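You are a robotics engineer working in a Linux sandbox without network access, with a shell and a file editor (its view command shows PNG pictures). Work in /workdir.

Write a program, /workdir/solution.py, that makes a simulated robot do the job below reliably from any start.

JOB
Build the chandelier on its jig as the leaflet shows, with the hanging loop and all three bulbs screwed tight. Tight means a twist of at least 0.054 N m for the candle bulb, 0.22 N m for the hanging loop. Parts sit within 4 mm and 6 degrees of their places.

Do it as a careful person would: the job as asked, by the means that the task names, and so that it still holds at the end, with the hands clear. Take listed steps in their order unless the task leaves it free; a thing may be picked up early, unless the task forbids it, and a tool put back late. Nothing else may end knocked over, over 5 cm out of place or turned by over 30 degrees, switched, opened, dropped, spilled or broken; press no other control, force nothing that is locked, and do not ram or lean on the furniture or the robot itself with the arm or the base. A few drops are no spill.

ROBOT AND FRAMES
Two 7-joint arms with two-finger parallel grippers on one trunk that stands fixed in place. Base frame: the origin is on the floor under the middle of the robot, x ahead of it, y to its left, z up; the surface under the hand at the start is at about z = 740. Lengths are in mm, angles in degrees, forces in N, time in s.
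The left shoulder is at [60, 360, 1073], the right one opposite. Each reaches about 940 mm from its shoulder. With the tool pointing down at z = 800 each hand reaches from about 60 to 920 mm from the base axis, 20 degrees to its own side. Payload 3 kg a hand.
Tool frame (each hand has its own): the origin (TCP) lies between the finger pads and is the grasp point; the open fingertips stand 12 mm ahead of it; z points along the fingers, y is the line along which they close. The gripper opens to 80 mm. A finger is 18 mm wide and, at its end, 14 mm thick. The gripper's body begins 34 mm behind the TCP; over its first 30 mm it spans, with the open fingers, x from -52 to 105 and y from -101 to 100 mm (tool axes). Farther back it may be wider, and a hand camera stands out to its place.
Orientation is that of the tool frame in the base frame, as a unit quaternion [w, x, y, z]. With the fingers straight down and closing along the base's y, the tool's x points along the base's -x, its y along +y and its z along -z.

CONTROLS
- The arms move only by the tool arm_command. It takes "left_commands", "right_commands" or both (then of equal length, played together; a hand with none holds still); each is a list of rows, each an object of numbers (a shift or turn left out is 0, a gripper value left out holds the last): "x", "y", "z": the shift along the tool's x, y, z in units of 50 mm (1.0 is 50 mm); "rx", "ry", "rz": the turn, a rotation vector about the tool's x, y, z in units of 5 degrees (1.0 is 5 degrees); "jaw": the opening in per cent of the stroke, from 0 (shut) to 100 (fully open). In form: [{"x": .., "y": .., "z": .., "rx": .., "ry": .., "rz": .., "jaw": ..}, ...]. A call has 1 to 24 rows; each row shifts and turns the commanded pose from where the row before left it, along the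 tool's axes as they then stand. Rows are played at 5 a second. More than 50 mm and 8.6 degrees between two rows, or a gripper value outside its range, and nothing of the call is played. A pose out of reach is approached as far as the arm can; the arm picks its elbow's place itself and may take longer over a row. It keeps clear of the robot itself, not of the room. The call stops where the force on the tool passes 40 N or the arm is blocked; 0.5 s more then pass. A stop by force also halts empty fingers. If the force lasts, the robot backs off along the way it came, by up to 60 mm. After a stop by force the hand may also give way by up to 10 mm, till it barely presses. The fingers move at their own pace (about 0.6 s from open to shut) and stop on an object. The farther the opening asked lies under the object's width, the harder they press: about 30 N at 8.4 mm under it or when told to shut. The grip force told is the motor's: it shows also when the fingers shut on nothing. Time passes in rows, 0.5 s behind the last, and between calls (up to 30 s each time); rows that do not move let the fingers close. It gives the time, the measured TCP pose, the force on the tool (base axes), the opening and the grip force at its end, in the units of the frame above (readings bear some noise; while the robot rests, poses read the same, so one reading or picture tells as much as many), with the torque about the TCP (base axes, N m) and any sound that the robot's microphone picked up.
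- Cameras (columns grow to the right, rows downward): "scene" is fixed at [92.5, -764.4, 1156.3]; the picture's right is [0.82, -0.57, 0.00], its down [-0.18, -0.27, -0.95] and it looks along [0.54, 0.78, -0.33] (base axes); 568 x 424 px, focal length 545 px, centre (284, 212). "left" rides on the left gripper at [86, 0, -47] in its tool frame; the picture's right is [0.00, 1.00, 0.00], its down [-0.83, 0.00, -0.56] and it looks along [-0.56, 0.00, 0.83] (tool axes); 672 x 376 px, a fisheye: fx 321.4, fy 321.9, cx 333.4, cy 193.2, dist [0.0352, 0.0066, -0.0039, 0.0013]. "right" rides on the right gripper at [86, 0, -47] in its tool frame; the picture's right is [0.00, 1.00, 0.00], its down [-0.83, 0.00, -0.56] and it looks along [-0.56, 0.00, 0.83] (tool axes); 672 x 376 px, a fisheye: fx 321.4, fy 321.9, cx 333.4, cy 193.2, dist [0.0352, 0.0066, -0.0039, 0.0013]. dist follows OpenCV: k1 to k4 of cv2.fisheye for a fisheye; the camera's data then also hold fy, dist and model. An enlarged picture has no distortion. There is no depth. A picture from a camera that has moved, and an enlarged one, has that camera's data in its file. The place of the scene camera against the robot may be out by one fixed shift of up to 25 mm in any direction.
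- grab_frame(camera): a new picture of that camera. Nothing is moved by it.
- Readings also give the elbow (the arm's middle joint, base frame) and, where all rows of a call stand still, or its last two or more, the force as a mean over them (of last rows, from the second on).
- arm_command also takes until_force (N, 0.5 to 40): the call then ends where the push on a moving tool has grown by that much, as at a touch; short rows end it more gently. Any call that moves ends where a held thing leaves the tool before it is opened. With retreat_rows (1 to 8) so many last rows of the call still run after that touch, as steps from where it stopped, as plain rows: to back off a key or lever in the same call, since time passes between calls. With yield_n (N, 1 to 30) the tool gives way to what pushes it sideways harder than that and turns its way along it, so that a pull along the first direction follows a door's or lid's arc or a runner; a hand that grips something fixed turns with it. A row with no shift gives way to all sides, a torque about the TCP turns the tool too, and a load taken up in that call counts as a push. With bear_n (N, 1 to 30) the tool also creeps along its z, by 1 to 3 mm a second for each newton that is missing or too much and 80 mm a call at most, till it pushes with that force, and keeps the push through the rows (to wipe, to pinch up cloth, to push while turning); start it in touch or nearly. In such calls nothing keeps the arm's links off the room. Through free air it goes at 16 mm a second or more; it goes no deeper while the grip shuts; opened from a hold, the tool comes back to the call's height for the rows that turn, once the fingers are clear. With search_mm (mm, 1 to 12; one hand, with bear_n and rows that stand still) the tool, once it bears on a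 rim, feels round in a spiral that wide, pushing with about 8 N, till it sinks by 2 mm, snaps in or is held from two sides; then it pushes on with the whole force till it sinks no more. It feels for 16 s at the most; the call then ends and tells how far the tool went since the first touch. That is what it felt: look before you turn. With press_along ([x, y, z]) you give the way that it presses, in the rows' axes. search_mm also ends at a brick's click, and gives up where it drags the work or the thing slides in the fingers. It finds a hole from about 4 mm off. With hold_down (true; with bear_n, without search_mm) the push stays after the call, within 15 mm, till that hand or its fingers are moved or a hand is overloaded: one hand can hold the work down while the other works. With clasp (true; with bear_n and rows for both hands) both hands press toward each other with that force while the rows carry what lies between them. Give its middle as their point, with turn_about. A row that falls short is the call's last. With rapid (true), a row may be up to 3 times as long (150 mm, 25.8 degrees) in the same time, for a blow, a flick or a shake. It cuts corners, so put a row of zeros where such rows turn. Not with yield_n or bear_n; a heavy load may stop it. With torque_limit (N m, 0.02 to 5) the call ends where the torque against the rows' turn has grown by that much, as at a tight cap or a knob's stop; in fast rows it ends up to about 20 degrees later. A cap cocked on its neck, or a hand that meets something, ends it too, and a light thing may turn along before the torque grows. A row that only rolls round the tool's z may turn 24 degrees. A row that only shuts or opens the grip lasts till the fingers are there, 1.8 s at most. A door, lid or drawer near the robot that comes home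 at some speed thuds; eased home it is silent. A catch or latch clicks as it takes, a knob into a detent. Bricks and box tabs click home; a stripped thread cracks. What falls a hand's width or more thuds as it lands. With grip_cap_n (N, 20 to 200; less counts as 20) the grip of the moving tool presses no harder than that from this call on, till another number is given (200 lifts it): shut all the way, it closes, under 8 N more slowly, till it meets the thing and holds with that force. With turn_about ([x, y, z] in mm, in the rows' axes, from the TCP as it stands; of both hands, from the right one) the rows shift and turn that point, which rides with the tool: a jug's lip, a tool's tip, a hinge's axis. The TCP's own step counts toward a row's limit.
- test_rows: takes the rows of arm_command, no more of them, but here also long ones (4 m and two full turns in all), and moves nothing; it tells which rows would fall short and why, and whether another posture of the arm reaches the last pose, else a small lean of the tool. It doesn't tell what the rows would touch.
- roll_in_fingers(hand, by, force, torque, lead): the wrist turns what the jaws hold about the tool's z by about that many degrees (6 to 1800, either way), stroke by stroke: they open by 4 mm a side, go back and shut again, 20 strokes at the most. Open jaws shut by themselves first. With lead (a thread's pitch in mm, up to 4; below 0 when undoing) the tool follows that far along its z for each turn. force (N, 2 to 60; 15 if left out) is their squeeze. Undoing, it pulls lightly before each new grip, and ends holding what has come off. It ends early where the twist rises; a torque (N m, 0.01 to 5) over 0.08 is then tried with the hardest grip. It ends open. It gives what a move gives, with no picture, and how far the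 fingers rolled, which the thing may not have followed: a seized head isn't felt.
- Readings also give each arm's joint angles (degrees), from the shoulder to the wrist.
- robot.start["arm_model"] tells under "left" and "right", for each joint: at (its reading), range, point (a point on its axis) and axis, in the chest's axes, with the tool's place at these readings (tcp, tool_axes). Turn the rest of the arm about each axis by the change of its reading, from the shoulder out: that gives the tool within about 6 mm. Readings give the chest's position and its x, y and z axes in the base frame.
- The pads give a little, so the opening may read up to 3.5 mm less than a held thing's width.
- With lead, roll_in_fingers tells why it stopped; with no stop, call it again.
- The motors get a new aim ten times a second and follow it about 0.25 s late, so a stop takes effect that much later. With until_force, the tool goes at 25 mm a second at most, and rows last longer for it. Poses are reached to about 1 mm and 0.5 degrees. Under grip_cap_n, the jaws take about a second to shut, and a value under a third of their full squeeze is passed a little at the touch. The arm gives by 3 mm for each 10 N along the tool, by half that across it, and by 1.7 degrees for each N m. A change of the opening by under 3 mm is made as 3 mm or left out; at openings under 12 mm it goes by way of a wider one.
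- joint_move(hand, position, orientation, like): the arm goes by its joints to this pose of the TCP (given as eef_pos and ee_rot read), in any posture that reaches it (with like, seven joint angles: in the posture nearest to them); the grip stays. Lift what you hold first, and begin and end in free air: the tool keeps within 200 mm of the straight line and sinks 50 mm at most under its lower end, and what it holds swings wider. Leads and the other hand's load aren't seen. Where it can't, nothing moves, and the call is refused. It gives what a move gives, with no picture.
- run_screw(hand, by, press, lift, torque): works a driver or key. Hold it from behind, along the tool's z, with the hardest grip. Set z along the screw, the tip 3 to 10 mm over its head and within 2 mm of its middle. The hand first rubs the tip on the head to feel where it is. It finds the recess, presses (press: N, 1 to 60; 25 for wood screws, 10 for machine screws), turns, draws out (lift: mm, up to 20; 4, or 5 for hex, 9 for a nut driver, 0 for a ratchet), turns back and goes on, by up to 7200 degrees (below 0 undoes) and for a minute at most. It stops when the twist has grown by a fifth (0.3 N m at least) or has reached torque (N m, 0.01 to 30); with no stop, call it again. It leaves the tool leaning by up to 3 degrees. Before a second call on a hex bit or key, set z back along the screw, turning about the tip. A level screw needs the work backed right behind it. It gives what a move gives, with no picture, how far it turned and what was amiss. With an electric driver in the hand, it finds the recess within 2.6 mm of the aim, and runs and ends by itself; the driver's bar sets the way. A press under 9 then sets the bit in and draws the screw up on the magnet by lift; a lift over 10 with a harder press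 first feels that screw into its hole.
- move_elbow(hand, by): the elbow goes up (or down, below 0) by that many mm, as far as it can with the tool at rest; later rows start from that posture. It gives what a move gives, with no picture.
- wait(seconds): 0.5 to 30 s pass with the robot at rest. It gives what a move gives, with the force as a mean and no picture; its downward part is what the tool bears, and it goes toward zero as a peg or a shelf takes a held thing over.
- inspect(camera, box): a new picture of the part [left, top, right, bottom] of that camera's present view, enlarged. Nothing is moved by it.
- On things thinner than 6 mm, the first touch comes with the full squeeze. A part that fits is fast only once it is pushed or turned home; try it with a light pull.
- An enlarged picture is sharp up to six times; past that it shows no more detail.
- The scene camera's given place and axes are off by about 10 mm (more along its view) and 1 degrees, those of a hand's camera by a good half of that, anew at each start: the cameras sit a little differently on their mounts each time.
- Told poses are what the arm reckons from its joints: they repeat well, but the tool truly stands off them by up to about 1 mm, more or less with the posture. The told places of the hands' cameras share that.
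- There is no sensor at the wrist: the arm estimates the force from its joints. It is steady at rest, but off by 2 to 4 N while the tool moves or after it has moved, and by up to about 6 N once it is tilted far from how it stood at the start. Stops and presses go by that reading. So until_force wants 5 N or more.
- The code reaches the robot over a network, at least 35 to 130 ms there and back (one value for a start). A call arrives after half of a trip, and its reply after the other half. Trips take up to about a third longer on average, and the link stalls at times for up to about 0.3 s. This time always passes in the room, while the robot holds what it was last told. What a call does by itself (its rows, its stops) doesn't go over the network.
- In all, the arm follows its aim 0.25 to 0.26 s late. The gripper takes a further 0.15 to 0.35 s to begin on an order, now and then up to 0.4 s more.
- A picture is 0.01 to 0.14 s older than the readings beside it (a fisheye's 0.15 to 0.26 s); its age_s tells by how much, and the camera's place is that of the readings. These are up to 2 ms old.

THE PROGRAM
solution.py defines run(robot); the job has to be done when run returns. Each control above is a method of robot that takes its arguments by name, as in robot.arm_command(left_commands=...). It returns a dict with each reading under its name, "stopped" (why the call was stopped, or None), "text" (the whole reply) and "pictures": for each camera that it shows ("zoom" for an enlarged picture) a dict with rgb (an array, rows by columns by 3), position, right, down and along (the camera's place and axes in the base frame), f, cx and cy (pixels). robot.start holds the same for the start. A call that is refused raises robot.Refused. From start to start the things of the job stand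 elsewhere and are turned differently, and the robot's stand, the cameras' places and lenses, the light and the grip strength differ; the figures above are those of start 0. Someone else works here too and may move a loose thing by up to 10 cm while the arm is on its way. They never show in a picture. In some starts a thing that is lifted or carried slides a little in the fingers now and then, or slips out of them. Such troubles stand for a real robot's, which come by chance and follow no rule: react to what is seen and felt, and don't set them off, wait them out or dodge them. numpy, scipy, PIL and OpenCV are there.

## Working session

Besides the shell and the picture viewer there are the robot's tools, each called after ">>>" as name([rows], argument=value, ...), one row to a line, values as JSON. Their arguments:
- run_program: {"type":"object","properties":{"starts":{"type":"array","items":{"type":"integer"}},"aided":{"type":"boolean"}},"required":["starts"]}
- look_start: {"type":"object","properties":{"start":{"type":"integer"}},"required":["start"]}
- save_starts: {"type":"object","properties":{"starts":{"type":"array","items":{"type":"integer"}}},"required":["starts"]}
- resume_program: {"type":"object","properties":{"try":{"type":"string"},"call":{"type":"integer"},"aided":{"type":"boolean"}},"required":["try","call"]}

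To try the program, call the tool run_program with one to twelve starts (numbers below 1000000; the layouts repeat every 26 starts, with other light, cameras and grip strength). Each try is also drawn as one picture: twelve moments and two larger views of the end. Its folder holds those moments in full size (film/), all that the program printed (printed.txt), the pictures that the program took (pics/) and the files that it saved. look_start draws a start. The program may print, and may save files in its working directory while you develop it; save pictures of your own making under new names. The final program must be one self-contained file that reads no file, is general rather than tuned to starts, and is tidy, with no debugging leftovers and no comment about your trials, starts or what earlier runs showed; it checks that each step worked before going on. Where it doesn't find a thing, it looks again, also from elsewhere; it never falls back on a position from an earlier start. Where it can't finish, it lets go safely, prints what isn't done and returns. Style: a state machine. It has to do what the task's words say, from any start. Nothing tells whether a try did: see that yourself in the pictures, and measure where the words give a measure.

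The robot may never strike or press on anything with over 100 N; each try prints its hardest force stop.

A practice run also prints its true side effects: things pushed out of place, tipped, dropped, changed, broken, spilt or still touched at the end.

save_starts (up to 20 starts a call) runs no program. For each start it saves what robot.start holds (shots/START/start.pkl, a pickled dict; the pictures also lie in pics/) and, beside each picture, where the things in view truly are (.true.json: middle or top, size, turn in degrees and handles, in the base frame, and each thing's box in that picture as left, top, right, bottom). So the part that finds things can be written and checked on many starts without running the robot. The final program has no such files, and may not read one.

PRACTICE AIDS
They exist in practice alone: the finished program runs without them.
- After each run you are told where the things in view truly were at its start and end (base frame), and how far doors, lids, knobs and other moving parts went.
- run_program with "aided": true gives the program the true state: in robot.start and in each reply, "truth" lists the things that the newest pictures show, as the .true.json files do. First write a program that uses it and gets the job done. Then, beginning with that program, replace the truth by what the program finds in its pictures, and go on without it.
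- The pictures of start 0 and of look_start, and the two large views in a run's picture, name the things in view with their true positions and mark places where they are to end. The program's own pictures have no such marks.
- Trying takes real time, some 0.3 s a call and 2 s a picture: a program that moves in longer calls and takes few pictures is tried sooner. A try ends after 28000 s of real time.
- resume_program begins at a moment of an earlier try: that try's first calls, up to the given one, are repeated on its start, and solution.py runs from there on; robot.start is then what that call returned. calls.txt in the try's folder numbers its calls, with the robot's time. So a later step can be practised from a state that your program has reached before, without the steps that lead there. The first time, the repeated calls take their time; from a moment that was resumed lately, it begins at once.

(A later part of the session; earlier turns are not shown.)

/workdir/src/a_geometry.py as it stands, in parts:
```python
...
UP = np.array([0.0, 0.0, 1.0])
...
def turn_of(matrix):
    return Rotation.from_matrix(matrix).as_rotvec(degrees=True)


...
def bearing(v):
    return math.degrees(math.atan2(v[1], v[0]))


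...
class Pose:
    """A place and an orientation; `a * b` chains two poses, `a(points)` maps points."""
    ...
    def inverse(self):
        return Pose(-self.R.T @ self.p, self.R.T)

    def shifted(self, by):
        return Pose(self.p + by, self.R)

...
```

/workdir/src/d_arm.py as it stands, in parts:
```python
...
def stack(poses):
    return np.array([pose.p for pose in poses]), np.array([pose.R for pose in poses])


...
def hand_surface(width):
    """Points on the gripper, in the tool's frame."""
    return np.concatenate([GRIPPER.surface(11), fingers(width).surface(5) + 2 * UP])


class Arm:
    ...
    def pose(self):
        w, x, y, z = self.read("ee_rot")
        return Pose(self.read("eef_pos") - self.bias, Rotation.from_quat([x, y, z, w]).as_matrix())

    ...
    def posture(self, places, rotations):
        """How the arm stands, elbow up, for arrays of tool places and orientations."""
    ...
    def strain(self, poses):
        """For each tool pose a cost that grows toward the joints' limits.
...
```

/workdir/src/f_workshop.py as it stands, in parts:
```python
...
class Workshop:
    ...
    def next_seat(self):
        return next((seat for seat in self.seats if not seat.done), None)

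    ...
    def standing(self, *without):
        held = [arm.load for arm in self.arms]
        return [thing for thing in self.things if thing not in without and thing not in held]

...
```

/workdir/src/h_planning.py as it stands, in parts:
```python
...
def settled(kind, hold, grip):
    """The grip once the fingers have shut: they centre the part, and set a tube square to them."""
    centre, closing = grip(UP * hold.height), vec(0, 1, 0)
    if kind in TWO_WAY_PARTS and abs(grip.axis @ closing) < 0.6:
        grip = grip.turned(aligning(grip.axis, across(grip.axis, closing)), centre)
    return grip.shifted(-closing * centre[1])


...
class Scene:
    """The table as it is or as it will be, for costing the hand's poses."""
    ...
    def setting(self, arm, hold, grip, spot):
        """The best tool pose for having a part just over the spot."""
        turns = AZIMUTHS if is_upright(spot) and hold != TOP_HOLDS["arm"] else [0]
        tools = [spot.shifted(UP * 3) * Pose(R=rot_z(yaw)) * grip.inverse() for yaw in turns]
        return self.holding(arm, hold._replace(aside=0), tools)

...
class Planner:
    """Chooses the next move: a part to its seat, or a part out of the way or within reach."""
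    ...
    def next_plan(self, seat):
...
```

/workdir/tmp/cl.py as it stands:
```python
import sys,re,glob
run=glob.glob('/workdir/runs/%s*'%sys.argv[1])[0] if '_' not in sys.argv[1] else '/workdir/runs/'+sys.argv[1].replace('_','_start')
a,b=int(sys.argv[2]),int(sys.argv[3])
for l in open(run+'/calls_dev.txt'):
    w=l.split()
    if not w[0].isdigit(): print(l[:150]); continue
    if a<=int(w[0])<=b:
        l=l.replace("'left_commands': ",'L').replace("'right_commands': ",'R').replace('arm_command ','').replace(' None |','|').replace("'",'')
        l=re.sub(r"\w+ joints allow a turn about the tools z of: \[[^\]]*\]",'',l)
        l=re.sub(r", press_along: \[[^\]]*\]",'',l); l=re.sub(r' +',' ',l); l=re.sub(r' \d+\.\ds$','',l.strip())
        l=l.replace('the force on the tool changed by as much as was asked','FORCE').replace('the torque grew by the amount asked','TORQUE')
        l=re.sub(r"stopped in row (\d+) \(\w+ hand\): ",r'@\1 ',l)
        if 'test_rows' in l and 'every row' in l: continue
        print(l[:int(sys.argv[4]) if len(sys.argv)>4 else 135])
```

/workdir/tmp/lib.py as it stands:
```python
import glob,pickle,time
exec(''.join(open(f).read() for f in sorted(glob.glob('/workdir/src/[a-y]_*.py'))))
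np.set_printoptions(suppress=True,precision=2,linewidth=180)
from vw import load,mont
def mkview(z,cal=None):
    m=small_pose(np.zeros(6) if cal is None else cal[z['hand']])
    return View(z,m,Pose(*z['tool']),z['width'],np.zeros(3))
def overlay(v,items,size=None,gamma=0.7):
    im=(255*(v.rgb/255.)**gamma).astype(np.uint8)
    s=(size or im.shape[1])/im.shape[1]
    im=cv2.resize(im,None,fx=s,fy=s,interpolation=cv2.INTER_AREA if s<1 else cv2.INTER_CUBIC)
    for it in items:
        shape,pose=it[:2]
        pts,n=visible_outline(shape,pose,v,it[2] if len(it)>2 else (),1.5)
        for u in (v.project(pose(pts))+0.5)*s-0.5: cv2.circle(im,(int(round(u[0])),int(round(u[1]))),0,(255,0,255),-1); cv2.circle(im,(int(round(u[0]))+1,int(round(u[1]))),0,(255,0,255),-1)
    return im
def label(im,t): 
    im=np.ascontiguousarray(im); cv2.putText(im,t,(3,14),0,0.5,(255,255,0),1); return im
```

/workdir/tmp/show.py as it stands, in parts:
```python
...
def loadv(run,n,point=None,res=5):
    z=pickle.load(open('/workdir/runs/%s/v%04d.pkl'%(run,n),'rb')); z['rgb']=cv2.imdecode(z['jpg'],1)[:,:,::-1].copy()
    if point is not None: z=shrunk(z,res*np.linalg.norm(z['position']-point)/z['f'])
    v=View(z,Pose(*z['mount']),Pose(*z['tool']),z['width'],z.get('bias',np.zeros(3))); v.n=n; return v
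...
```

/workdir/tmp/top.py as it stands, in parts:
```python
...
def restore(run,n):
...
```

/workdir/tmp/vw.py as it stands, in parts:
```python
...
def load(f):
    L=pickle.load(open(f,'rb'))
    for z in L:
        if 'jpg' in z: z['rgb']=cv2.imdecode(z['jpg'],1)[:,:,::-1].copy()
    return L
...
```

>>> run_program(starts=[60,61,62,63,64,65], aided=true)

```text
start 60: the program ran to its end; ended at 2191 s after 1509 calls; force stops 0; side effects: none; picture: runs/040_start60/film.png
truly, at the start (base frame, mm): chandelier arm middle [667.0, 310.0, 803.0], turned -180.0 degrees; brass cup middle [758.0, 69.0, 747.0], turned 0.0 degrees; candle sleeve middle [731.0, 155.0, 765.0], turned -79.0 degrees; glass shade middle [545.0, -144.0, 795.0], turned 13.0 degrees; chandelier arm middle [667.0, 380.0, 803.0], turned -180.0 degrees; brass cup middle [513.0, 239.0, 747.0], turned 11.0 degrees; candle sleeve middle [695.0, 243.0, 765.0], turned 11.0 degrees; glass shade middle [760.0, -304.0, 795.0], turned -137.0 degrees; chandelier arm middle [667.0, 450.0, 803.0], turned -180.0 degrees; brass cup middle [596.0, 546.0, 747.0], turned 22.0 degrees; candle sleeve middle [483.0, 580.0, 765.0], turned -99.0 degrees; glass shade middle [497.0, -242.0, 795.0], turned -53.0 degrees; hub cover middle [630.0, -380.0, 755.0], turned -4.0 degrees; stem column middle [486.0, 27.0, 777.0], turned -128.0 degrees; brass collar middle [697.0, -164.0, 752.0], turned 64.0 degrees; candle bulb middle [744.0, -10.0, 757.0], turned -176.0 degrees
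truly, at the end (base frame, mm): chandelier arm middle [572.0, 34.0, 819.0], turned -120.0 degrees; brass cup middle [549.0, 210.0, 824.0], turned -62.0 degrees; candle sleeve middle [549.0, 210.0, 846.0], turned -101.0 degrees; glass shade middle [736.0, 100.0, 876.0], turned 13.0 degrees; chandelier arm middle [572.0, 168.0, 818.0], turned 119.0 degrees; brass cup middle [549.0, -7.0, 825.0], turned -46.0 degrees; candle sleeve middle [549.0, -7.0, 847.0], turned -77.0 degrees; glass shade middle [550.0, -7.0, 877.0], turned -36.0 degrees; chandelier arm middle [687.0, 101.0, 818.0], turned 0.0 degrees; brass cup middle [735.0, 101.0, 824.0], turned -54.0 degrees; candle sleeve middle [735.0, 101.0, 846.0], turned 113.0 degrees; glass shade middle [549.0, 211.0, 876.0], turned 126.0 degrees; hub cover middle [610.0, 101.0, 827.0], turned -126.0 degrees; stem column middle [611.0, 101.0, 879.0], turned 65.0 degrees; brass collar middle [611.0, 101.0, 929.0], turned 86.0 degrees; candle bulb middle [549.0, 210.0, 892.0], turned 24.0 degrees
R 690 FETCH cup the left arm did not get through: stopped in row 3 (left han
The chandelier is built.

start 61: the program ran to its end; ended at 2265 s after 1535 calls; force stops 0; side effects: none; picture: runs/040_start61/film.png
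truly, at the start (base frame, mm): chandelier arm middle [667.0, 310.0, 803.0], turned -180.0 degrees; brass cup middle [514.0, 136.0, 747.0], turned 32.0 degrees; candle sleeve middle [704.0, -22.0, 765.0], turned -160.0 degrees; glass shade middle [475.0, 6.0, 795.0], turned 160.0 degrees; chandelier arm middle [667.0, 380.0, 803.0], turned -180.0 degrees; brass cup middle [479.0, 279.0, 747.0], turned 39.0 degrees; candle sleeve middle [568.0, 257.0, 765.0], turned -105.0 degrees; glass shade middle [471.0, -328.0, 795.0], turned -39.0 degrees; chandelier arm middle [667.0, 450.0, 803.0], turned -180.0 degrees; brass cup middle [464.0, 422.0, 747.0], turned 48.0 degrees; candle sleeve middle [439.0, 110.0, 765.0], turned -132.0 degrees; glass shade middle [748.0, -289.0, 795.0], turned -10.0 degrees; hub cover middle [461.0, -115.0, 755.0], turned -82.0 degrees; stem column middle [541.0, -178.0, 777.0], turned 55.0 degrees; brass collar middle [552.0, -291.0, 752.0], turned -17.0 degrees; candle bulb middle [574.0, -34.0, 757.0], turned -125.0 degrees
truly, at the end (base frame, mm): chandelier arm middle [571.0, 33.0, 819.0], turned -121.0 degrees; brass cup middle [550.0, 208.0, 824.0], turned -90.0 degrees; candle sleeve middle [548.0, -7.0, 847.0], turned -57.0 degrees; glass shade middle [734.0, 98.0, 876.0], turned -50.0 degrees; chandelier arm middle [572.0, 167.0, 818.0], turned 119.0 degrees; brass cup middle [548.0, -7.0, 825.0], turned 71.0 degrees; candle sleeve middle [549.0, 208.0, 846.0], turned -127.0 degrees; glass shade middle [550.0, 208.0, 876.0], turned -39.0 degrees; chandelier arm middle [688.0, 100.0, 818.0], turned 0.0 degrees; brass cup middle [734.0, 99.0, 824.0], turned 107.0 degrees; candle sleeve middle [735.0, 100.0, 846.0], turned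 154.0 degrees; glass shade middle [549.0, -8.0, 877.0], turned 51.0 degrees; hub cover middle [610.0, 100.0, 827.0], turned 177.0 degrees; stem column middle [611.0, 100.0, 879.0], turned -27.0 degrees; brass collar middle [611.0, 100.0, 929.0], turned 151.0 degrees; candle bulb middle [735.0, 100.0, 891.0], turned 96.0 degrees
R 366 FETCH cover the right wrist has flipped over
The chandelier is built.

start 62: the program ran to its end; ended at 389 s after 265 calls; force stops 0; side effects: lamp hub was pushed out of place; picture: runs/040_start62/film.png
truly, at the start (base frame, mm): chandelier arm middle [767.0, 310.0, 803.0], turned -180.0 degrees; brass cup middle [555.0, 45.0, 747.0], turned -118.0 degrees; candle sleeve middle [507.0, 252.0, 765.0], turned 84.0 degrees; glass shade middle [811.0, -108.0, 795.0], turned -159.0 degrees; chandelier arm middle [767.0, 380.0, 803.0], turned -180.0 degrees; brass cup middle [599.0, 373.0, 747.0], turned -106.0 degrees; candle sleeve middle [542.0, 201.0, 765.0], turned 26.0 degrees; glass shade middle [899.0, 82.0, 795.0], turned 12.0 degrees; chandelier arm middle [767.0, 450.0, 803.0], turned -180.0 degrees; brass cup middle [649.0, 248.0, 747.0], turned 137.0 degrees; candle sleeve middle [737.0, 231.0, 765.0], turned -6.0 degrees; glass shade middle [650.0, -230.0, 795.0], turned -47.0 degrees; hub cover middle [570.0, -80.0, 755.0], turned 63.0 degrees; stem column middle [812.0, -4.0, 777.0], turned -134.0 degrees; brass collar middle [545.0, -208.0, 752.0], turned -126.0 degrees; candle bulb middle [906.0, 162.0, 757.0], turned 115.0 degrees
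truly, at the end (base frame, mm): chandelier arm middle [767.0, 310.0, 803.0], turned -180.0 degrees; brass cup middle [555.0, 45.0, 747.0], turned -118.0 degrees; candle sleeve middle [507.0, 252.0, 765.0], turned 84.0 degrees; glass shade middle [811.0, -108.0, 795.0], turned -159.0 degrees; chandelier arm middle [767.0, 380.0, 803.0], turned -180.0 degrees; brass cup middle [599.0, 373.0, 747.0], turned -106.0 degrees; candle sleeve middle [542.0, 201.0, 765.0], turned 26.0 degrees; glass shade middle [899.0, 82.0, 795.0], turned 12.0 degrees; chandelier arm middle [767.0, 450.0, 803.0], turned -180.0 degrees; brass cup middle [582.0, 139.0, 747.0], turned 77.0 degrees; candle sleeve middle [737.0, 231.0, 765.0], turned -6.0 degrees; glass shade middle [650.0, -230.0, 795.0], turned -47.0 degrees; hub cover middle [570.0, -80.0, 755.0], turned 63.0 degrees; stem column middle [812.0, -4.0, 777.0], turned -134.0 degrees; brass collar middle [545.0, -208.0, 752.0], turned -126.0 degrees; candle bulb middle [912.0, 166.0, 757.0], turned 101.0 degrees
R 239 PUT_ASIDE hub there is no room to put the bulb down
R 240 PUT_ASIDE hub there is no room to put the bulb down
R 241 PUT_ASIDE hub there is no room to put the bulb down
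R 242 PUT_BACK hub there is no room to put the bulb down
R 243 PUT_BACK hub there is no room to put the bulb down
R 244 PUT_BACK hub there is no room to put the bulb down
R 245 PUT_BACK hub there is no room to put the bulb down
R 246 PUT_BACK hub there is no room to put the bulb down
R 247 PUT_BACK hub there is no room to put the bulb down
R 248 PUT_BACK hub there is no room to put the bulb down
R 249 PUT_BACK hub there is no room to put the bulb down
While stopping: there is no room to put the bulb down.
While stopping: there is no room to put the bulb down.
Stopped: there is no room to put the bulb down. Not done: hub, arm, arm, arm, cover, column, collar, loop, cup, cup, cup, sleeve, sleeve, sleeve, bulb, bulb, bulb, shade, shade, shade.

start 63: the program ran to its end; ended at 2201 s after 1433 calls; force stops 0; side effects: none; picture: runs/040_start63/film.png
truly, at the start (base frame, mm): chandelier arm middle [567.0, 110.0, 803.0], turned -180.0 degrees; brass cup middle [664.0, -37.0, 747.0], turned 20.0 degrees; candle sleeve middle [510.0, 28.0, 765.0], turned 47.0 degrees; glass shade middle [741.0, -522.0, 795.0], turned -136.0 degrees; chandelier arm middle [567.0, 180.0, 803.0], turned -180.0 degrees; brass cup middle [376.0, 108.0, 747.0], turned 34.0 degrees; candle sleeve middle [494.0, -217.0, 765.0], turned -19.0 degrees; glass shade middle [388.0, -469.0, 795.0], turned -43.0 degrees; chandelier arm middle [567.0, 250.0, 803.0], turned -180.0 degrees; brass cup middle [401.0, 332.0, 747.0], turned 89.0 degrees; candle sleeve middle [710.0, 42.0, 765.0], turned -109.0 degrees; glass shade middle [599.0, -257.0, 795.0], turned -36.0 degrees; hub cover middle [363.0, -130.0, 755.0], turned -138.0 degrees; stem column middle [412.0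, -336.0, 777.0], turned 166.0 degrees; brass collar middle [748.0, -381.0, 752.0], turned 111.0 degrees; candle bulb middle [625.0, -504.0, 756.0], turned -97.0 degrees
truly, at the end (base frame, mm): chandelier arm middle [470.0, -33.0, 818.0], turned 121.0 degrees; brass cup middle [633.0, -98.0, 825.0], turned -38.0 degrees; candle sleeve middle [449.0, -209.0, 846.0], turned 49.0 degrees; glass shade middle [634.0, -98.0, 877.0], turned -86.0 degrees; chandelier arm middle [472.0, -167.0, 818.0], turned -120.0 degrees; brass cup middle [447.0, 7.0, 824.0], turned -133.0 degrees; candle sleeve middle [446.0, 7.0, 846.0], turned 37.0 degrees; glass shade middle [450.0, -208.0, 876.0], turned -2.0 degrees; chandelier arm middle [587.0, -99.0, 819.0], turned 1.0 degrees; brass cup middle [449.0, -209.0, 824.0], turned 112.0 degrees; candle sleeve middle [633.0, -98.0, 847.0], turned 22.0 degrees; glass shade middle [447.0, 8.0, 876.0], turned -136.0 degrees; hub cover middle [510.0, -100.0, 827.0], turned -96.0 degrees; stem column middle [510.0, -99.0, 879.0], turned -173.0 degrees; brass collar middle [510.0, -99.0, 929.0], turned -37.0 degrees; candle bulb middle [634.0, -98.0, 893.0], turned 101.0 degrees
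R 314 FETCH arm the left arm did not get through: stopped in row 3 (left han
R 387 FETCH cover the cover is not where it should be
The chandelier is built.

start 64: the program ran to its end; ended at 2474 s after 1653 calls; force stops 0; side effects: none; picture: runs/040_start64/film.png
truly, at the start (base frame, mm): chandelier arm middle [567.0, 160.0, 803.0], turned -180.0 degrees; brass cup middle [521.0, 79.0, 747.0], turned 89.0 degrees; candle sleeve middle [649.0, 6.0, 765.0], turned -167.0 degrees; glass shade middle [682.0, -332.0, 795.0], turned -127.0 degrees; chandelier arm middle [567.0, 230.0, 803.0], turned -180.0 degrees; brass cup middle [434.0, 217.0, 747.0], turned -142.0 degrees; candle sleeve middle [598.0, 96.0, 765.0], turned 118.0 degrees; glass shade middle [633.0, -127.0, 795.0], turned -147.0 degrees; chandelier arm middle [567.0, 300.0, 803.0], turned -180.0 degrees; brass cup middle [385.0, 416.0, 747.0], turned 64.0 degrees; candle sleeve middle [668.0, 97.0, 765.0], turned 11.0 degrees; glass shade middle [396.0, -369.0, 795.0], turned 97.0 degrees; hub cover middle [379.0, -198.0, 755.0], turned -55.0 degrees; stem column middle [737.0, -472.0, 777.0], turned -94.0 degrees; brass collar middle [771.0, -131.0, 752.0], turned 28.0 degrees; candle bulb middle [358.0, 19.0, 756.0], turned 145.0 degrees
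truly, at the end (base frame, mm): chandelier arm middle [472.0, 17.0, 818.0], turned 119.0 degrees; brass cup middle [447.0, -158.0, 824.0], turned -149.0 degrees; candle sleeve middle [634.0, -52.0, 847.0], turned -78.0 degrees; glass shade middle [634.0, -51.0, 877.0], turned 143.0 degrees; chandelier arm middle [471.0, -117.0, 818.0], turned -121.0 degrees; brass cup middle [634.0, -52.0, 825.0], turned -138.0 degrees; candle sleeve middle [447.0, -158.0, 846.0], turned -130.0 degrees; glass shade middle [447.0, -158.0, 876.0], turned -70.0 degrees; chandelier arm middle [587.0, -51.0, 819.0], turned -1.0 degrees; brass cup middle [449.0, 58.0, 824.0], turned 27.0 degrees; candle sleeve middle [449.0, 58.0, 846.0], turned -155.0 degrees; glass shade middle [448.0, 58.0, 876.0], turned 160.0 degrees; hub cover middle [510.0, -50.0, 827.0], turned -45.0 degrees; stem column middle [510.0, -50.0, 879.0], turned 136.0 degrees; brass collar middle [510.0, -50.0, 929.0], turned 25.0 degrees; candle bulb middle [634.0, -52.0, 893.0], turned -142.0 degrees
R 675 FETCH cup the cup has slipped out
R 1588 INSERT shade the right arm did not get through: stopped in row 4 (right h
The chandelier is built.

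start 65: the program ran to its end; ended at 2112 s after 1335 calls; force stops 0; side effects: none; picture: runs/040_start65/film.png
truly, at the start (base frame, mm): chandelier arm middle [567.0, 210.0, 803.0], turned -180.0 degrees; brass cup middle [600.0, 93.0, 747.0], turned -42.0 degrees; candle sleeve middle [471.0, 308.0, 765.0], turned -77.0 degrees; glass shade middle [711.0, -62.0, 795.0], turned 168.0 degrees; chandelier arm middle [567.0, 280.0, 803.0], turned -180.0 degrees; brass cup middle [335.0, -39.0, 747.0], turned -94.0 degrees; candle sleeve middle [415.0, 260.0, 765.0], turned -139.0 degrees; glass shade middle [805.0, -348.0, 795.0], turned 55.0 degrees; chandelier arm middle [567.0, 350.0, 803.0], turned -180.0 degrees; brass cup middle [443.0, 446.0, 747.0], turned -134.0 degrees; candle sleeve middle [428.0, 370.0, 765.0], turned -6.0 degrees; glass shade middle [561.0, -451.0, 795.0], turned -18.0 degrees; hub cover middle [403.0, -249.0, 755.0], turned -159.0 degrees; stem column middle [404.0, -429.0, 777.0], turned -7.0 degrees; brass collar middle [425.0, -359.0, 752.0], turned 46.0 degrees; candle bulb middle [425.0, 43.0, 757.0], turned -137.0 degrees
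truly, at the end (base frame, mm): chandelier arm middle [471.0, 67.0, 818.0], turned 121.0 degrees; brass cup middle [449.0, -108.0, 824.0], turned 140.0 degrees; candle sleeve middle [447.0, 108.0, 846.0], turned -63.0 degrees; glass shade middle [634.0, 0.0, 877.0], turned 178.0 degrees; chandelier arm middle [471.0, -67.0, 818.0], turned -119.0 degrees; brass cup middle [634.0, -1.0, 825.0], turned -103.0 degrees; candle sleeve middle [633.0, -1.0, 847.0], turned -168.0 degrees; glass shade middle [448.0, -108.0, 876.0], turned -4.0 degrees; chandelier arm middle [587.0, 0.0, 819.0], turned -1.0 degrees; brass cup middle [447.0, 107.0, 824.0], turned 148.0 degrees; candle sleeve middle [448.0, -108.0, 846.0], turned 6.0 degrees; glass shade middle [446.0, 108.0, 876.0], turned 93.0 degrees; hub cover middle [509.0, 0.0, 827.0], turned -19.0 degrees; stem column middle [509.0, 0.0, 879.0], turned -28.0 degrees; brass collar middle [509.0, 0.0, 929.0], turned 86.0 degrees; candle bulb middle [446.0, 108.0, 891.0], turned 95.0 degrees
R 874 PUT_ASIDE bulb the bulb is not where it should be
The chandelier is built.
```

```bash
cd /workdir/tmp; cat ev.py | head -20; python3 ev.py 040_62 100 245 | cut -c1-200 | tail -50
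```

```text
import sys
run,a,b=sys.argv[1],int(sys.argv[2]),int(sys.argv[3]); on=False
for l in open('/workdir/runs/%s/dev.txt'%run.replace('_','_start')):
    if l.startswith('## ') and 'END' not in l: on=a<=int(l.split()[3])<=b
    if on and (len(sys.argv)>4 or 'truth' not in l): print(l.rstrip()[:230])
   fit sleeve [115, 129, 144, 150, 122, 12] at [734.1 231.7 740.1] d [-0.3 -0.8  0.1] r [ 0. -0.  0.] score 0.73
   fit sleeve [168, 122, 96, 32, 38, 135] at [539.6 200.7 740.1] d [ 0.2 -1.8  0.1] r [-0. -0.  0.] score 0.69
   fit sleeve [168, 122, 96, 32, 38, 135] at [505.  252.6 740.1] d [ 1.6 -1.   0.1] r [ 0. -0.  0.] score 0.67
   fit sleeve [150, 156, 144, 168, 108, 162] at [720.  384.3 740. ] d [ 0.6 -1.3  0. ] r [0. 0. 0.] score 0.16
   fit sleeve [150, 129, 144, 12, 156, 108] at [719.6 316.  740. ] d [ 0.2 -0.5  0. ] r [0. 0. 0.] score 0.15
   fit shade [66, 96, 32, 61, 52, 135] at [ 810.6 -108.5  739.8] d [ 1.2  0.9 -0.2] r [-0.  0. -0.] score 0.60
   fit shade [66, 72, 77, 83, 61, 45] at [ 648.4 -230.3  740.1] d [ 1.1 -0.8  0.1] r [-0.  0.  0.] score 0.65
   fit shade [129, 45, 52, 144, 122, 96] at [898.8  83.3 739.8] d [-0.5  0.7 -0.2] r [-0.  0. -0.] score 0.59
   fit shade [150, 156, 144, 115, 45, 12] at [1082.2  370.7  740. ] d [-0.1  0.2 -0. ] r [-0.  0. -0.] score 0.26
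   fit shade [18, 25, 168, 122, 96, 32] at [549.4 215.8 740. ] d [1.1 1.2 0. ] r [ 0. -0. -0.] score 0.18
## plan call 179 t 274.5
   PLAN cup [646.3 247.9 739.7] left az 170 tilt 0 Hold(height=15, width=60, aside=0) left [579.8 140.2 740. ] 21.7
## fetch call 179 t 274.5 arm
   fit cup [184] at [646.1 247.6 740.4] d [-0.2 -0.3  0.7] r [ 0. -0. -0.] score 0.68
   fit cup [190] at [645.5 248.7 774.9] d [-0.3  0.4  0.2] r [ 0.3 -0.1  0. ] score 0.60
   fit cup [190] at [645.6 248.7 774.8] d [-0.2  0.4  0.2] r [ 0.3 -0.1  0. ] score 0.60
## put_aside call 190 t 287.4 arm
   fit cup [195] at [579.  139.8 768.2] d [-1.1 -0.2  0.1] r [-0. -0.  0.] score 0.58
   fit cup [195] at [579.  139.7 768.2] d [-1.1 -0.3  0. ] r [-0.1 -0.1  0. ] score 0.58
   fit cup [200] at [580.  139.5 740.3] d [ 0.5 -0.   0.3] r [-0. -0. -0.] score 0.69
## plan call 200 t 300.0 arm
   PLAN hub [708.4 100.6 740. ] left az -0 tilt 0 Hold(height=195, width=10, aside=0) left [530.  440.2 710. ] 16.2
## fetch call 200 t 300.0 arm
   fit hub [208] at [708.5 101.4 739.8] d [ 0.1  0.9 -0.2] r [-0.   0.   0.3] score 0.79
   fit hub [214] at [708.7 103.2 775. ] d [ 1.1  0.4 -0.3] r [-0.4 -0.1 -0.2] score 0.85
   fit hub [214] at [708.5 103.2 775. ] d [ 0.9  0.4 -0.4] r [-0.4  0.1 -0.2] score 0.85
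## put_aside call 214 t 318.4 arm
   fit hub [220] at [531.2 439.8 738.2] d [0.3 0.1 0.3] r [-0.2  0.2  0.1] score 0.83
   fit hub [220] at [531.  439.5 738.2] d [ 0.1 -0.1  0.3] r [-0.5  0.5  0.1] score 0.84
   fit hub [225] at [530.3 439.8 709.8] d [-0.3 -0.5 -0.2] r [-0.  0. -0.] score 0.73
## plan call 225 t 333.9 arm
   PLAN bulb [936.4 171.7 759.3] left az -24 tilt 30 Hold(height=41, width=35, aside=13.5) left [612.5 321.2 760. ] 48.9
## fetch call 225 t 333.9 hub
   fit bulb [233] at [937.  170.7 759.9] d [ 0.7 -1.   0.5] r [-1.4  1.2 -0.9] score 0.65
   fit bulb [239] at [943.6 184.4 793.7] d [1.2 0.6 0.2] r [-0.5  0.1  0.9] score 0.16
   fit bulb [239] at [948.3 183.5 801.9] d [ 5.9 -0.3  8.3] r [ -6.2 -12.6   2.6] score 0.14
## put_aside call 239 t 353.2 hub
## recover call 239 t 353.2 hub TROUBLE: there is no room to put the bulb down
## put_aside call 240 t 354.6 hub
## recover call 240 t 354.6 hub TROUBLE: there is no room to put the bulb down
## put_aside call 241 t 355.7 hub
## recover call 241 t 355.7 hub TROUBLE: there is no room to put the bulb down
## put_back call 242 t 356.8 hub
## recover call 242 t 356.8 hub TROUBLE: there is no room to put the bulb down
## put_back call 243 t 357.9 hub
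## recover call 243 t 357.9 hub TROUBLE: there is no room to put the bulb down
## put_back call 244 t 359.1 hub
## recover call 244 t 359.1 hub TROUBLE: there is no room to put the bulb down
## put_back call 245 t 360.3 hub
## recover call 245 t 360.3 hub TROUBLE: there is no room to put the bulb down
```

```bash
cd /workdir/tmp; python3 cl.py 040_60 686 692 420; python3 cl.py 040_63 310 316 420; python3 cl.py 040_64 1584 1590 420
```

```text
686 1027.5 {L1, until_force: 12} p [597.2 546.6 781.9] F [0.8 0.2 0.5] M [-0.03, -0.03, 0.11] w 78.4 0.0 None q [-18, 32, -1, 122, 1, 26, 21] e [286, 435, 1297] |
687 1028.3 {L1, until_force: 12} p [596.4 546.2 775.6] F [ 0.2 -0.7 -0.1] M [0.01, -0.22, 0.08] w 78.4 0.0 None q [-18, 33, -1, 122, 1, 25, 20] e [288, 436, 1294] |
688 1029.9 {L5, until_force: 8} p [596. 546.4 754.5] F [1.1 0.7 0.8] M [0.07, -0.09, 0.29] w 78.4 0.1 None q [-18, 36, -1, 121, 1, 23, 20] e [298, 440, 1282] |
689 1031.7 {L1} p [596. 546.4 754.6] F [0.8 0.4 0.8] M [0.05, -0.11, 0.28] w 59.1 41.4 None q [-18, 36, -1, 121, 1, 23, 20] e [298, 440, 1282] |
690 1032.8 {L3} p [595.7 546.8 790.1] F [ 0.7 -0.4 -0.7] M [0.18, -0.01, 0.0] w 21.4 0.1 @3 the held thing left the tool; the commanded pose is now the measured one q [-18, 31, -1, 123, 1, 26, 20] e [280, 434, 1303] | @3 the held thing left the tool; the commanded pose is now the measured one
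691 1033.9 wait {seconds: 0.5} p [ 399.8 -369.8 1079. ] F [-1.1 -0.1 0.5] M [0.07, -0.07, 0.01] w 40.9 0.0 None q [-2, -38, 0, 153, 0, 65, -2] e [-71, -356, 1372] |
310 445.4 {L1, until_force: 12} p [518.3 179. 887.4] F [-1.9 1.3 0.8] M [-0.17, -0.1, -0.04] w 35.3 0.1 None q [24, 10, -1, 136, -14, 39, -55] e [184, 306, 1370] |
311 446.2 {L1, until_force: 12} p [520. 179.2 880.1] F [-1.5 1.7 0.9] M [-0.26, -0.11, -0.2] w 35.3 0.1 None q [24, 11, -1, 136, -14, 38, -55] e [190, 304, 1367] |
312 448.2 {L7, until_force: 8} p [519.2 179.2 849.7] F [-0.5 0.4 0.9] M [-0.04, -0.18, -0.15] w 35.3 0.1 None q [24, 15, -1, 135, -16, 35, -53] e [209, 295, 1356] |
313 449.4 {L1} p [519.5 179.2 849.8] F [0.3 0.7 2. ] M [-0.13, -0.28, -0.18] w 17.5 34.1 None q [24, 15, -1, 135, -16, 35, -53] e [209, 295, 1356] |
314 450.6 {L3} p [519. 178.9 885.1] F [-1.5 -0.2 0. ] M [-0.1, -0.1, -0.12] w 0.0 24.5 @3 the held thing left the tool; the commanded pose is now the measured one q [24, 10, 0, 135, -14, 39, -55] e [187, 305, 1369] | @3 the held thing left the tool; the commanded pose is now the measured one
315 451.7 wait {seconds: 0.5} p [ 400.7 -569.6 1079.1] F [-1. 0.8 0.4] M [0.02, 0.04, 0.16] w 43.1 0.0 None q [-32, -26, 1, 144, 0, 62, -32] e [4, -324, 1393] |
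1584 2339.9 {R1} p [ 632. -128.4 834.6] F [-0.8 -0.9 1.5] M [0.28, -0.27, 0.04] w 53.5 35.3 None q [15, 34, 3, 105, 22, 50, -128] e [297, -291, 1287] |
1585 2341.1 {R3} p [ 631.5 -128.8 868.9] F [ 0.5 1.8 -3.1] M [-0.08, -0.01, 0.12] w 53.5 35.5 None q [15, 31, 3, 106, 21, 53, -126] e [283, -296, 1302] |
1586 inspect {camera: right, box: [218, 44, 469, 376]}
1588 2342.9 {R14} p [ 631.6 -128.7 1001.9] F [-1.4 1.7 2.4] M [-0.09, -0.25, 0.06] w 0.0 26.8 @4 the held thing left the tool; the commanded pose is now the measured one q [14, 20, 4, 102, 19, 67, -121] e [238, -311, 1342] | @4 the held thing left the tool; the commanded pose is now the measured one
1589 2344.0 wait {seconds: 0.5} p [ 631.8 -128.7 1001.5] F [-0.7 1.6 1.4] M [-0.02, -0.17, 0.11] w 0.0 26.5 None q [14, 20, 4, 102, 19, 67, -121] e [238, -311, 1342] |
```

```bash
cd /workdir/tmp; python3 cl.py 040_62 228 242 300; python3 show.py 040_start62 2 500 233 239
```

```text
228 339.8 {L7} p [644.4 357.5 913. ] F [-0.5 0.2 -0.1] M [-0.08, 0.08, -0.07] w 80.1 0.1 None q [-4, 16, 4, 126, 5, 30, -164] e [225, 366, 1355] |
229 341.8 {L7} p [803. 245. 894.6] F [-0.4 0.7 -0.3] M [-0.12, 0.07, -0.13] w 80.1 0.1 None q [-2, 40, 12, 95, -2, 25, -179] e [325, 353, 1264] |
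230 343.7 {L6} p [904. 172.5 888.9] F [ 0.5 0.6 -0.5] M [-0.14, 0.02, 0.08] w 80.1 0.0 None q [4, 61, 13, 61, -7, 29, -191] e [374, 320, 1154] |
231 344.8 joint_move {hand: left, position: [904.0, 172.5, 888.9], orientation: [0.051988615739593076, 0.9457928940318278, -0.19695687116730456, 0.25294461119455863], like: [12.19135335053095, 60.59663710259053, -2.303929616531697e-19, 60.775275438708256, 11.406468463326382, 29.557705720165504, -199
232 346.6 {L6} p [903.9 172.3 803.5] F [0.6 1.2 1.1] M [-0.12, 0.21, -0.21] w 80.1 0.1 None q [10, 71, 4, 54, 7, 25, -198] e [380, 297, 1096] |
233 inspect {camera: left, box: [252, 182, 441, 376]}
234 347.6 {L1, until_force: 12} p [904.5 173.2 800.2] F [0.7 0.7 0.4] M [-0.02, 0.1, 0.13] w 80.1 0.1 None q [10, 72, 5, 53, 7, 26, -200] e [380, 299, 1092] |
235 348.4 {L1, until_force: 12} p [904.2 171.7 793.8] F [0.7 1.3 0.7] M [-0.11, 0.13, -0.08] w 80.1 0.0 None q [10, 73, 5, 52, 6, 26, -200] e [380, 298, 1086] |
236 350.7 {L8, until_force: 8} p [904.4 173.1 755.5] F [0.8 0.9 0.3] M [0.0, 0.16, 0.06] w 80.1 0.1 None q [10, 80, 5, 45, 6, 26, -200] e [380, 298, 1046] |
237 352.1 {L1} p [904.8 172.7 754.9] F [1.1 0.3 0.6] M [-0.03, 0.24, -0.08] w 33.9 29.3 None q [10, 81, 5, 44, 6, 26, -200] e [379, 298, 1043] |
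238 353.2 {L3} p [904.3 173.3 788.7] F [ 0.3 1.3 -0.5] M [-0.24, 0.14, -0.13] w 33.9 28.7 None q [9, 74, 6, 52, 5, 26, -200] e [381, 301, 1082] |
239 inspect {camera: left, box: [157, 203, 444, 376]}
240 354.6 wait {seconds: 0.5} p [ 400. -369.1 1078.2] F [-0.2 0.7 1.2] M [-0.19, 0.1, 0.24] w 80.1 0.0 None q [-1, -38, 0, 153, 0, 65, -2] e [-71, -357, 1372] |
241 355.7 wait {seconds: 0.5} p [ 400. -369.1 1078.2] F [-0.3 0.6 1.2] M [-0.18, 0.1, 0.24] w 80.1 0.1 None q [-1, -38, 0, 153, 0, 65, -2] e [-71, -357, 1372] |
242 356.8 wait {seconds: 0.5} p [ 400. -369.1 1078.2] F [-0.2 0.8 1.2] M [-0.19, 0.1, 0.24] w 80.1 0.1 None q [-1, -38, 0, 153, 0, 65, -2] e [-71, -357, 1372] |
```

View /workdir/tmp/a.png

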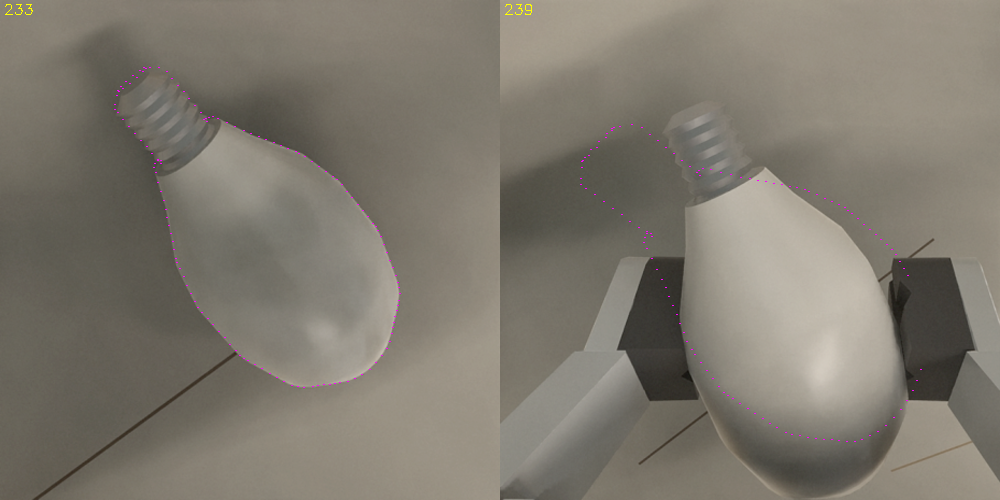

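```bash
cd /workdir/tmp; cat lib.py | head -30; cat show.py | head -30; cat > q24.py <<'E'
from top import *
from show import loadv
s=restore('040_62',225); P=Planner(s); p=P.next_plan(s.next_seat())
print(p.part.pose.p,p.hold,p.tool.p,p.spot.p,bearing(p.spot.axis),bearing(p.part.pose.axis))
F=pickle.load(open('/workdir/runs/040_start62/fits.pkl','rb'))
f=[x for x in F if x[1]==[239]][0]; v=loadv('040_start62',239)
grip=v.tool.inverse()*Pose(*f[2])
g0=settled('bulb',p.hold,p.tool.inverse()*p.part.pose)
print(grip.p,g0.p,turn_of(grip.R@g0.R.T))
sc=Scene(s,s.standing(p.part))
for g in (g0,grip):
    t=p.spot.shifted(UP*3)*g.inverse()
    print(sc.setting(p.arm,p.hold,g,p.spot).cost,p.arm.strain([t]),p.arm.posture(*stack([t]))[2:],t(hand_surface(53))[:,2].min())
E
python3 q24.py
```

```text
import glob,pickle,time
exec(''.join(open(f).read() for f in sorted(glob.glob('/workdir/src/[a-y]_*.py'))))
np.set_printoptions(suppress=True,precision=2,linewidth=180)
from vw import load,mont
def mkview(z,cal=None):
    m=small_pose(np.zeros(6) if cal is None else cal[z['hand']])
    return View(z,m,Pose(*z['tool']),z['width'],np.zeros(3))
def overlay(v,items,size=None,gamma=0.7):
    im=(255*(v.rgb/255.)**gamma).astype(np.uint8)
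    s=(size or im.shape[1])/im.shape[1]
    im=cv2.resize(im,None,fx=s,fy=s,interpolation=cv2.INTER_AREA if s<1 else cv2.INTER_CUBIC)
    for it in items:
        shape,pose=it[:2]
        pts,n=visible_outline(shape,pose,v,it[2] if len(it)>2 else (),1.5)
        for u in (v.project(pose(pts))+0.5)*s-0.5: cv2.circle(im,(int(round(u[0])),int(round(u[1]))),0,(255,0,255),-1); cv2.circle(im,(int(round(u[0]))+1,int(round(u[1]))),0,(255,0,255),-1)
    return im
def label(im,t): 
    im=np.ascontiguousarray(im); cv2.putText(im,t,(3,14),0,0.5,(255,255,0),1); return im
import sys
from lib import *
def shrunk(data,scale):
    if scale>=1: return data
    rgb=cv2.resize(data['rgb'],None,fx=scale,fy=scale,interpolation=cv2.INTER_AREA)
    return dict(data,rgb=rgb,f=data['f']*scale,cx=(data['cx']+.5)*scale-.5,cy=(data['cy']+.5)*scale-.5)
def loadv(run,n,point=None,res=5):
    z=pickle.load(open('/workdir/runs/%s/v%04d.pkl'%(run,n),'rb')); z['rgb']=cv2.imdecode(z['jpg'],1)[:,:,::-1].copy()
    if point is not None: z=shrunk(z,res*np.linalg.norm(z['position']-point)/z['f'])
    v=View(z,Pose(*z['mount']),Pose(*z['tool']),z['width'],z.get('bias',np.zeros(3))); v.n=n; return v
def show(run,ns,cols=3,size=500,out='/workdir/tmp/a.png',fit=True):
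    try: F=pickle.load(open('/workdir/runs/%s/fits.pkl'%run,'rb'))
    except Exception: F=[]
    ims=[]
    for n in ns:
        v=loadv(run,n)
        items={}
        for f in F:
            if n in f[1] and f[0] in SHAPES and fit: items[(f[0],tuple((f[3][0]/15).round()))]=(SHAPES[f[0]],Pose(*f[3]))
        s=size*v.rgb.shape[1]/max(v.rgb.shape[:2])
        ims.append(label(overlay(v,list(items.values()),s),str(n)))
    mont(ims,cols,out)
if __name__=='__main__':
    a=sys.argv
    show(a[1],[int(x) for x in a[4:] if x!='-'],int(a[2]),int(a[3]),fit='-' not in a)
[936.35 171.71 759.32] Hold(height=41, width=35, aside=13.5) [902.58 172.61 756.64] [612.52 321.15 760.04] -103.71010713695686 -163.71010713695685
[ 29.2  -26.56  11.6 ] [ 28.43 -26.25  13.32] [-1.47 -0.53 -1.28]
2.653802666302749 [0.98] (array([452.51]), array([19.82]), array([-55.17])) 744.7231744501458
inf [0.94] (array([464.71]), array([21.7]), array([-54.47])) 740.3107986413104
```

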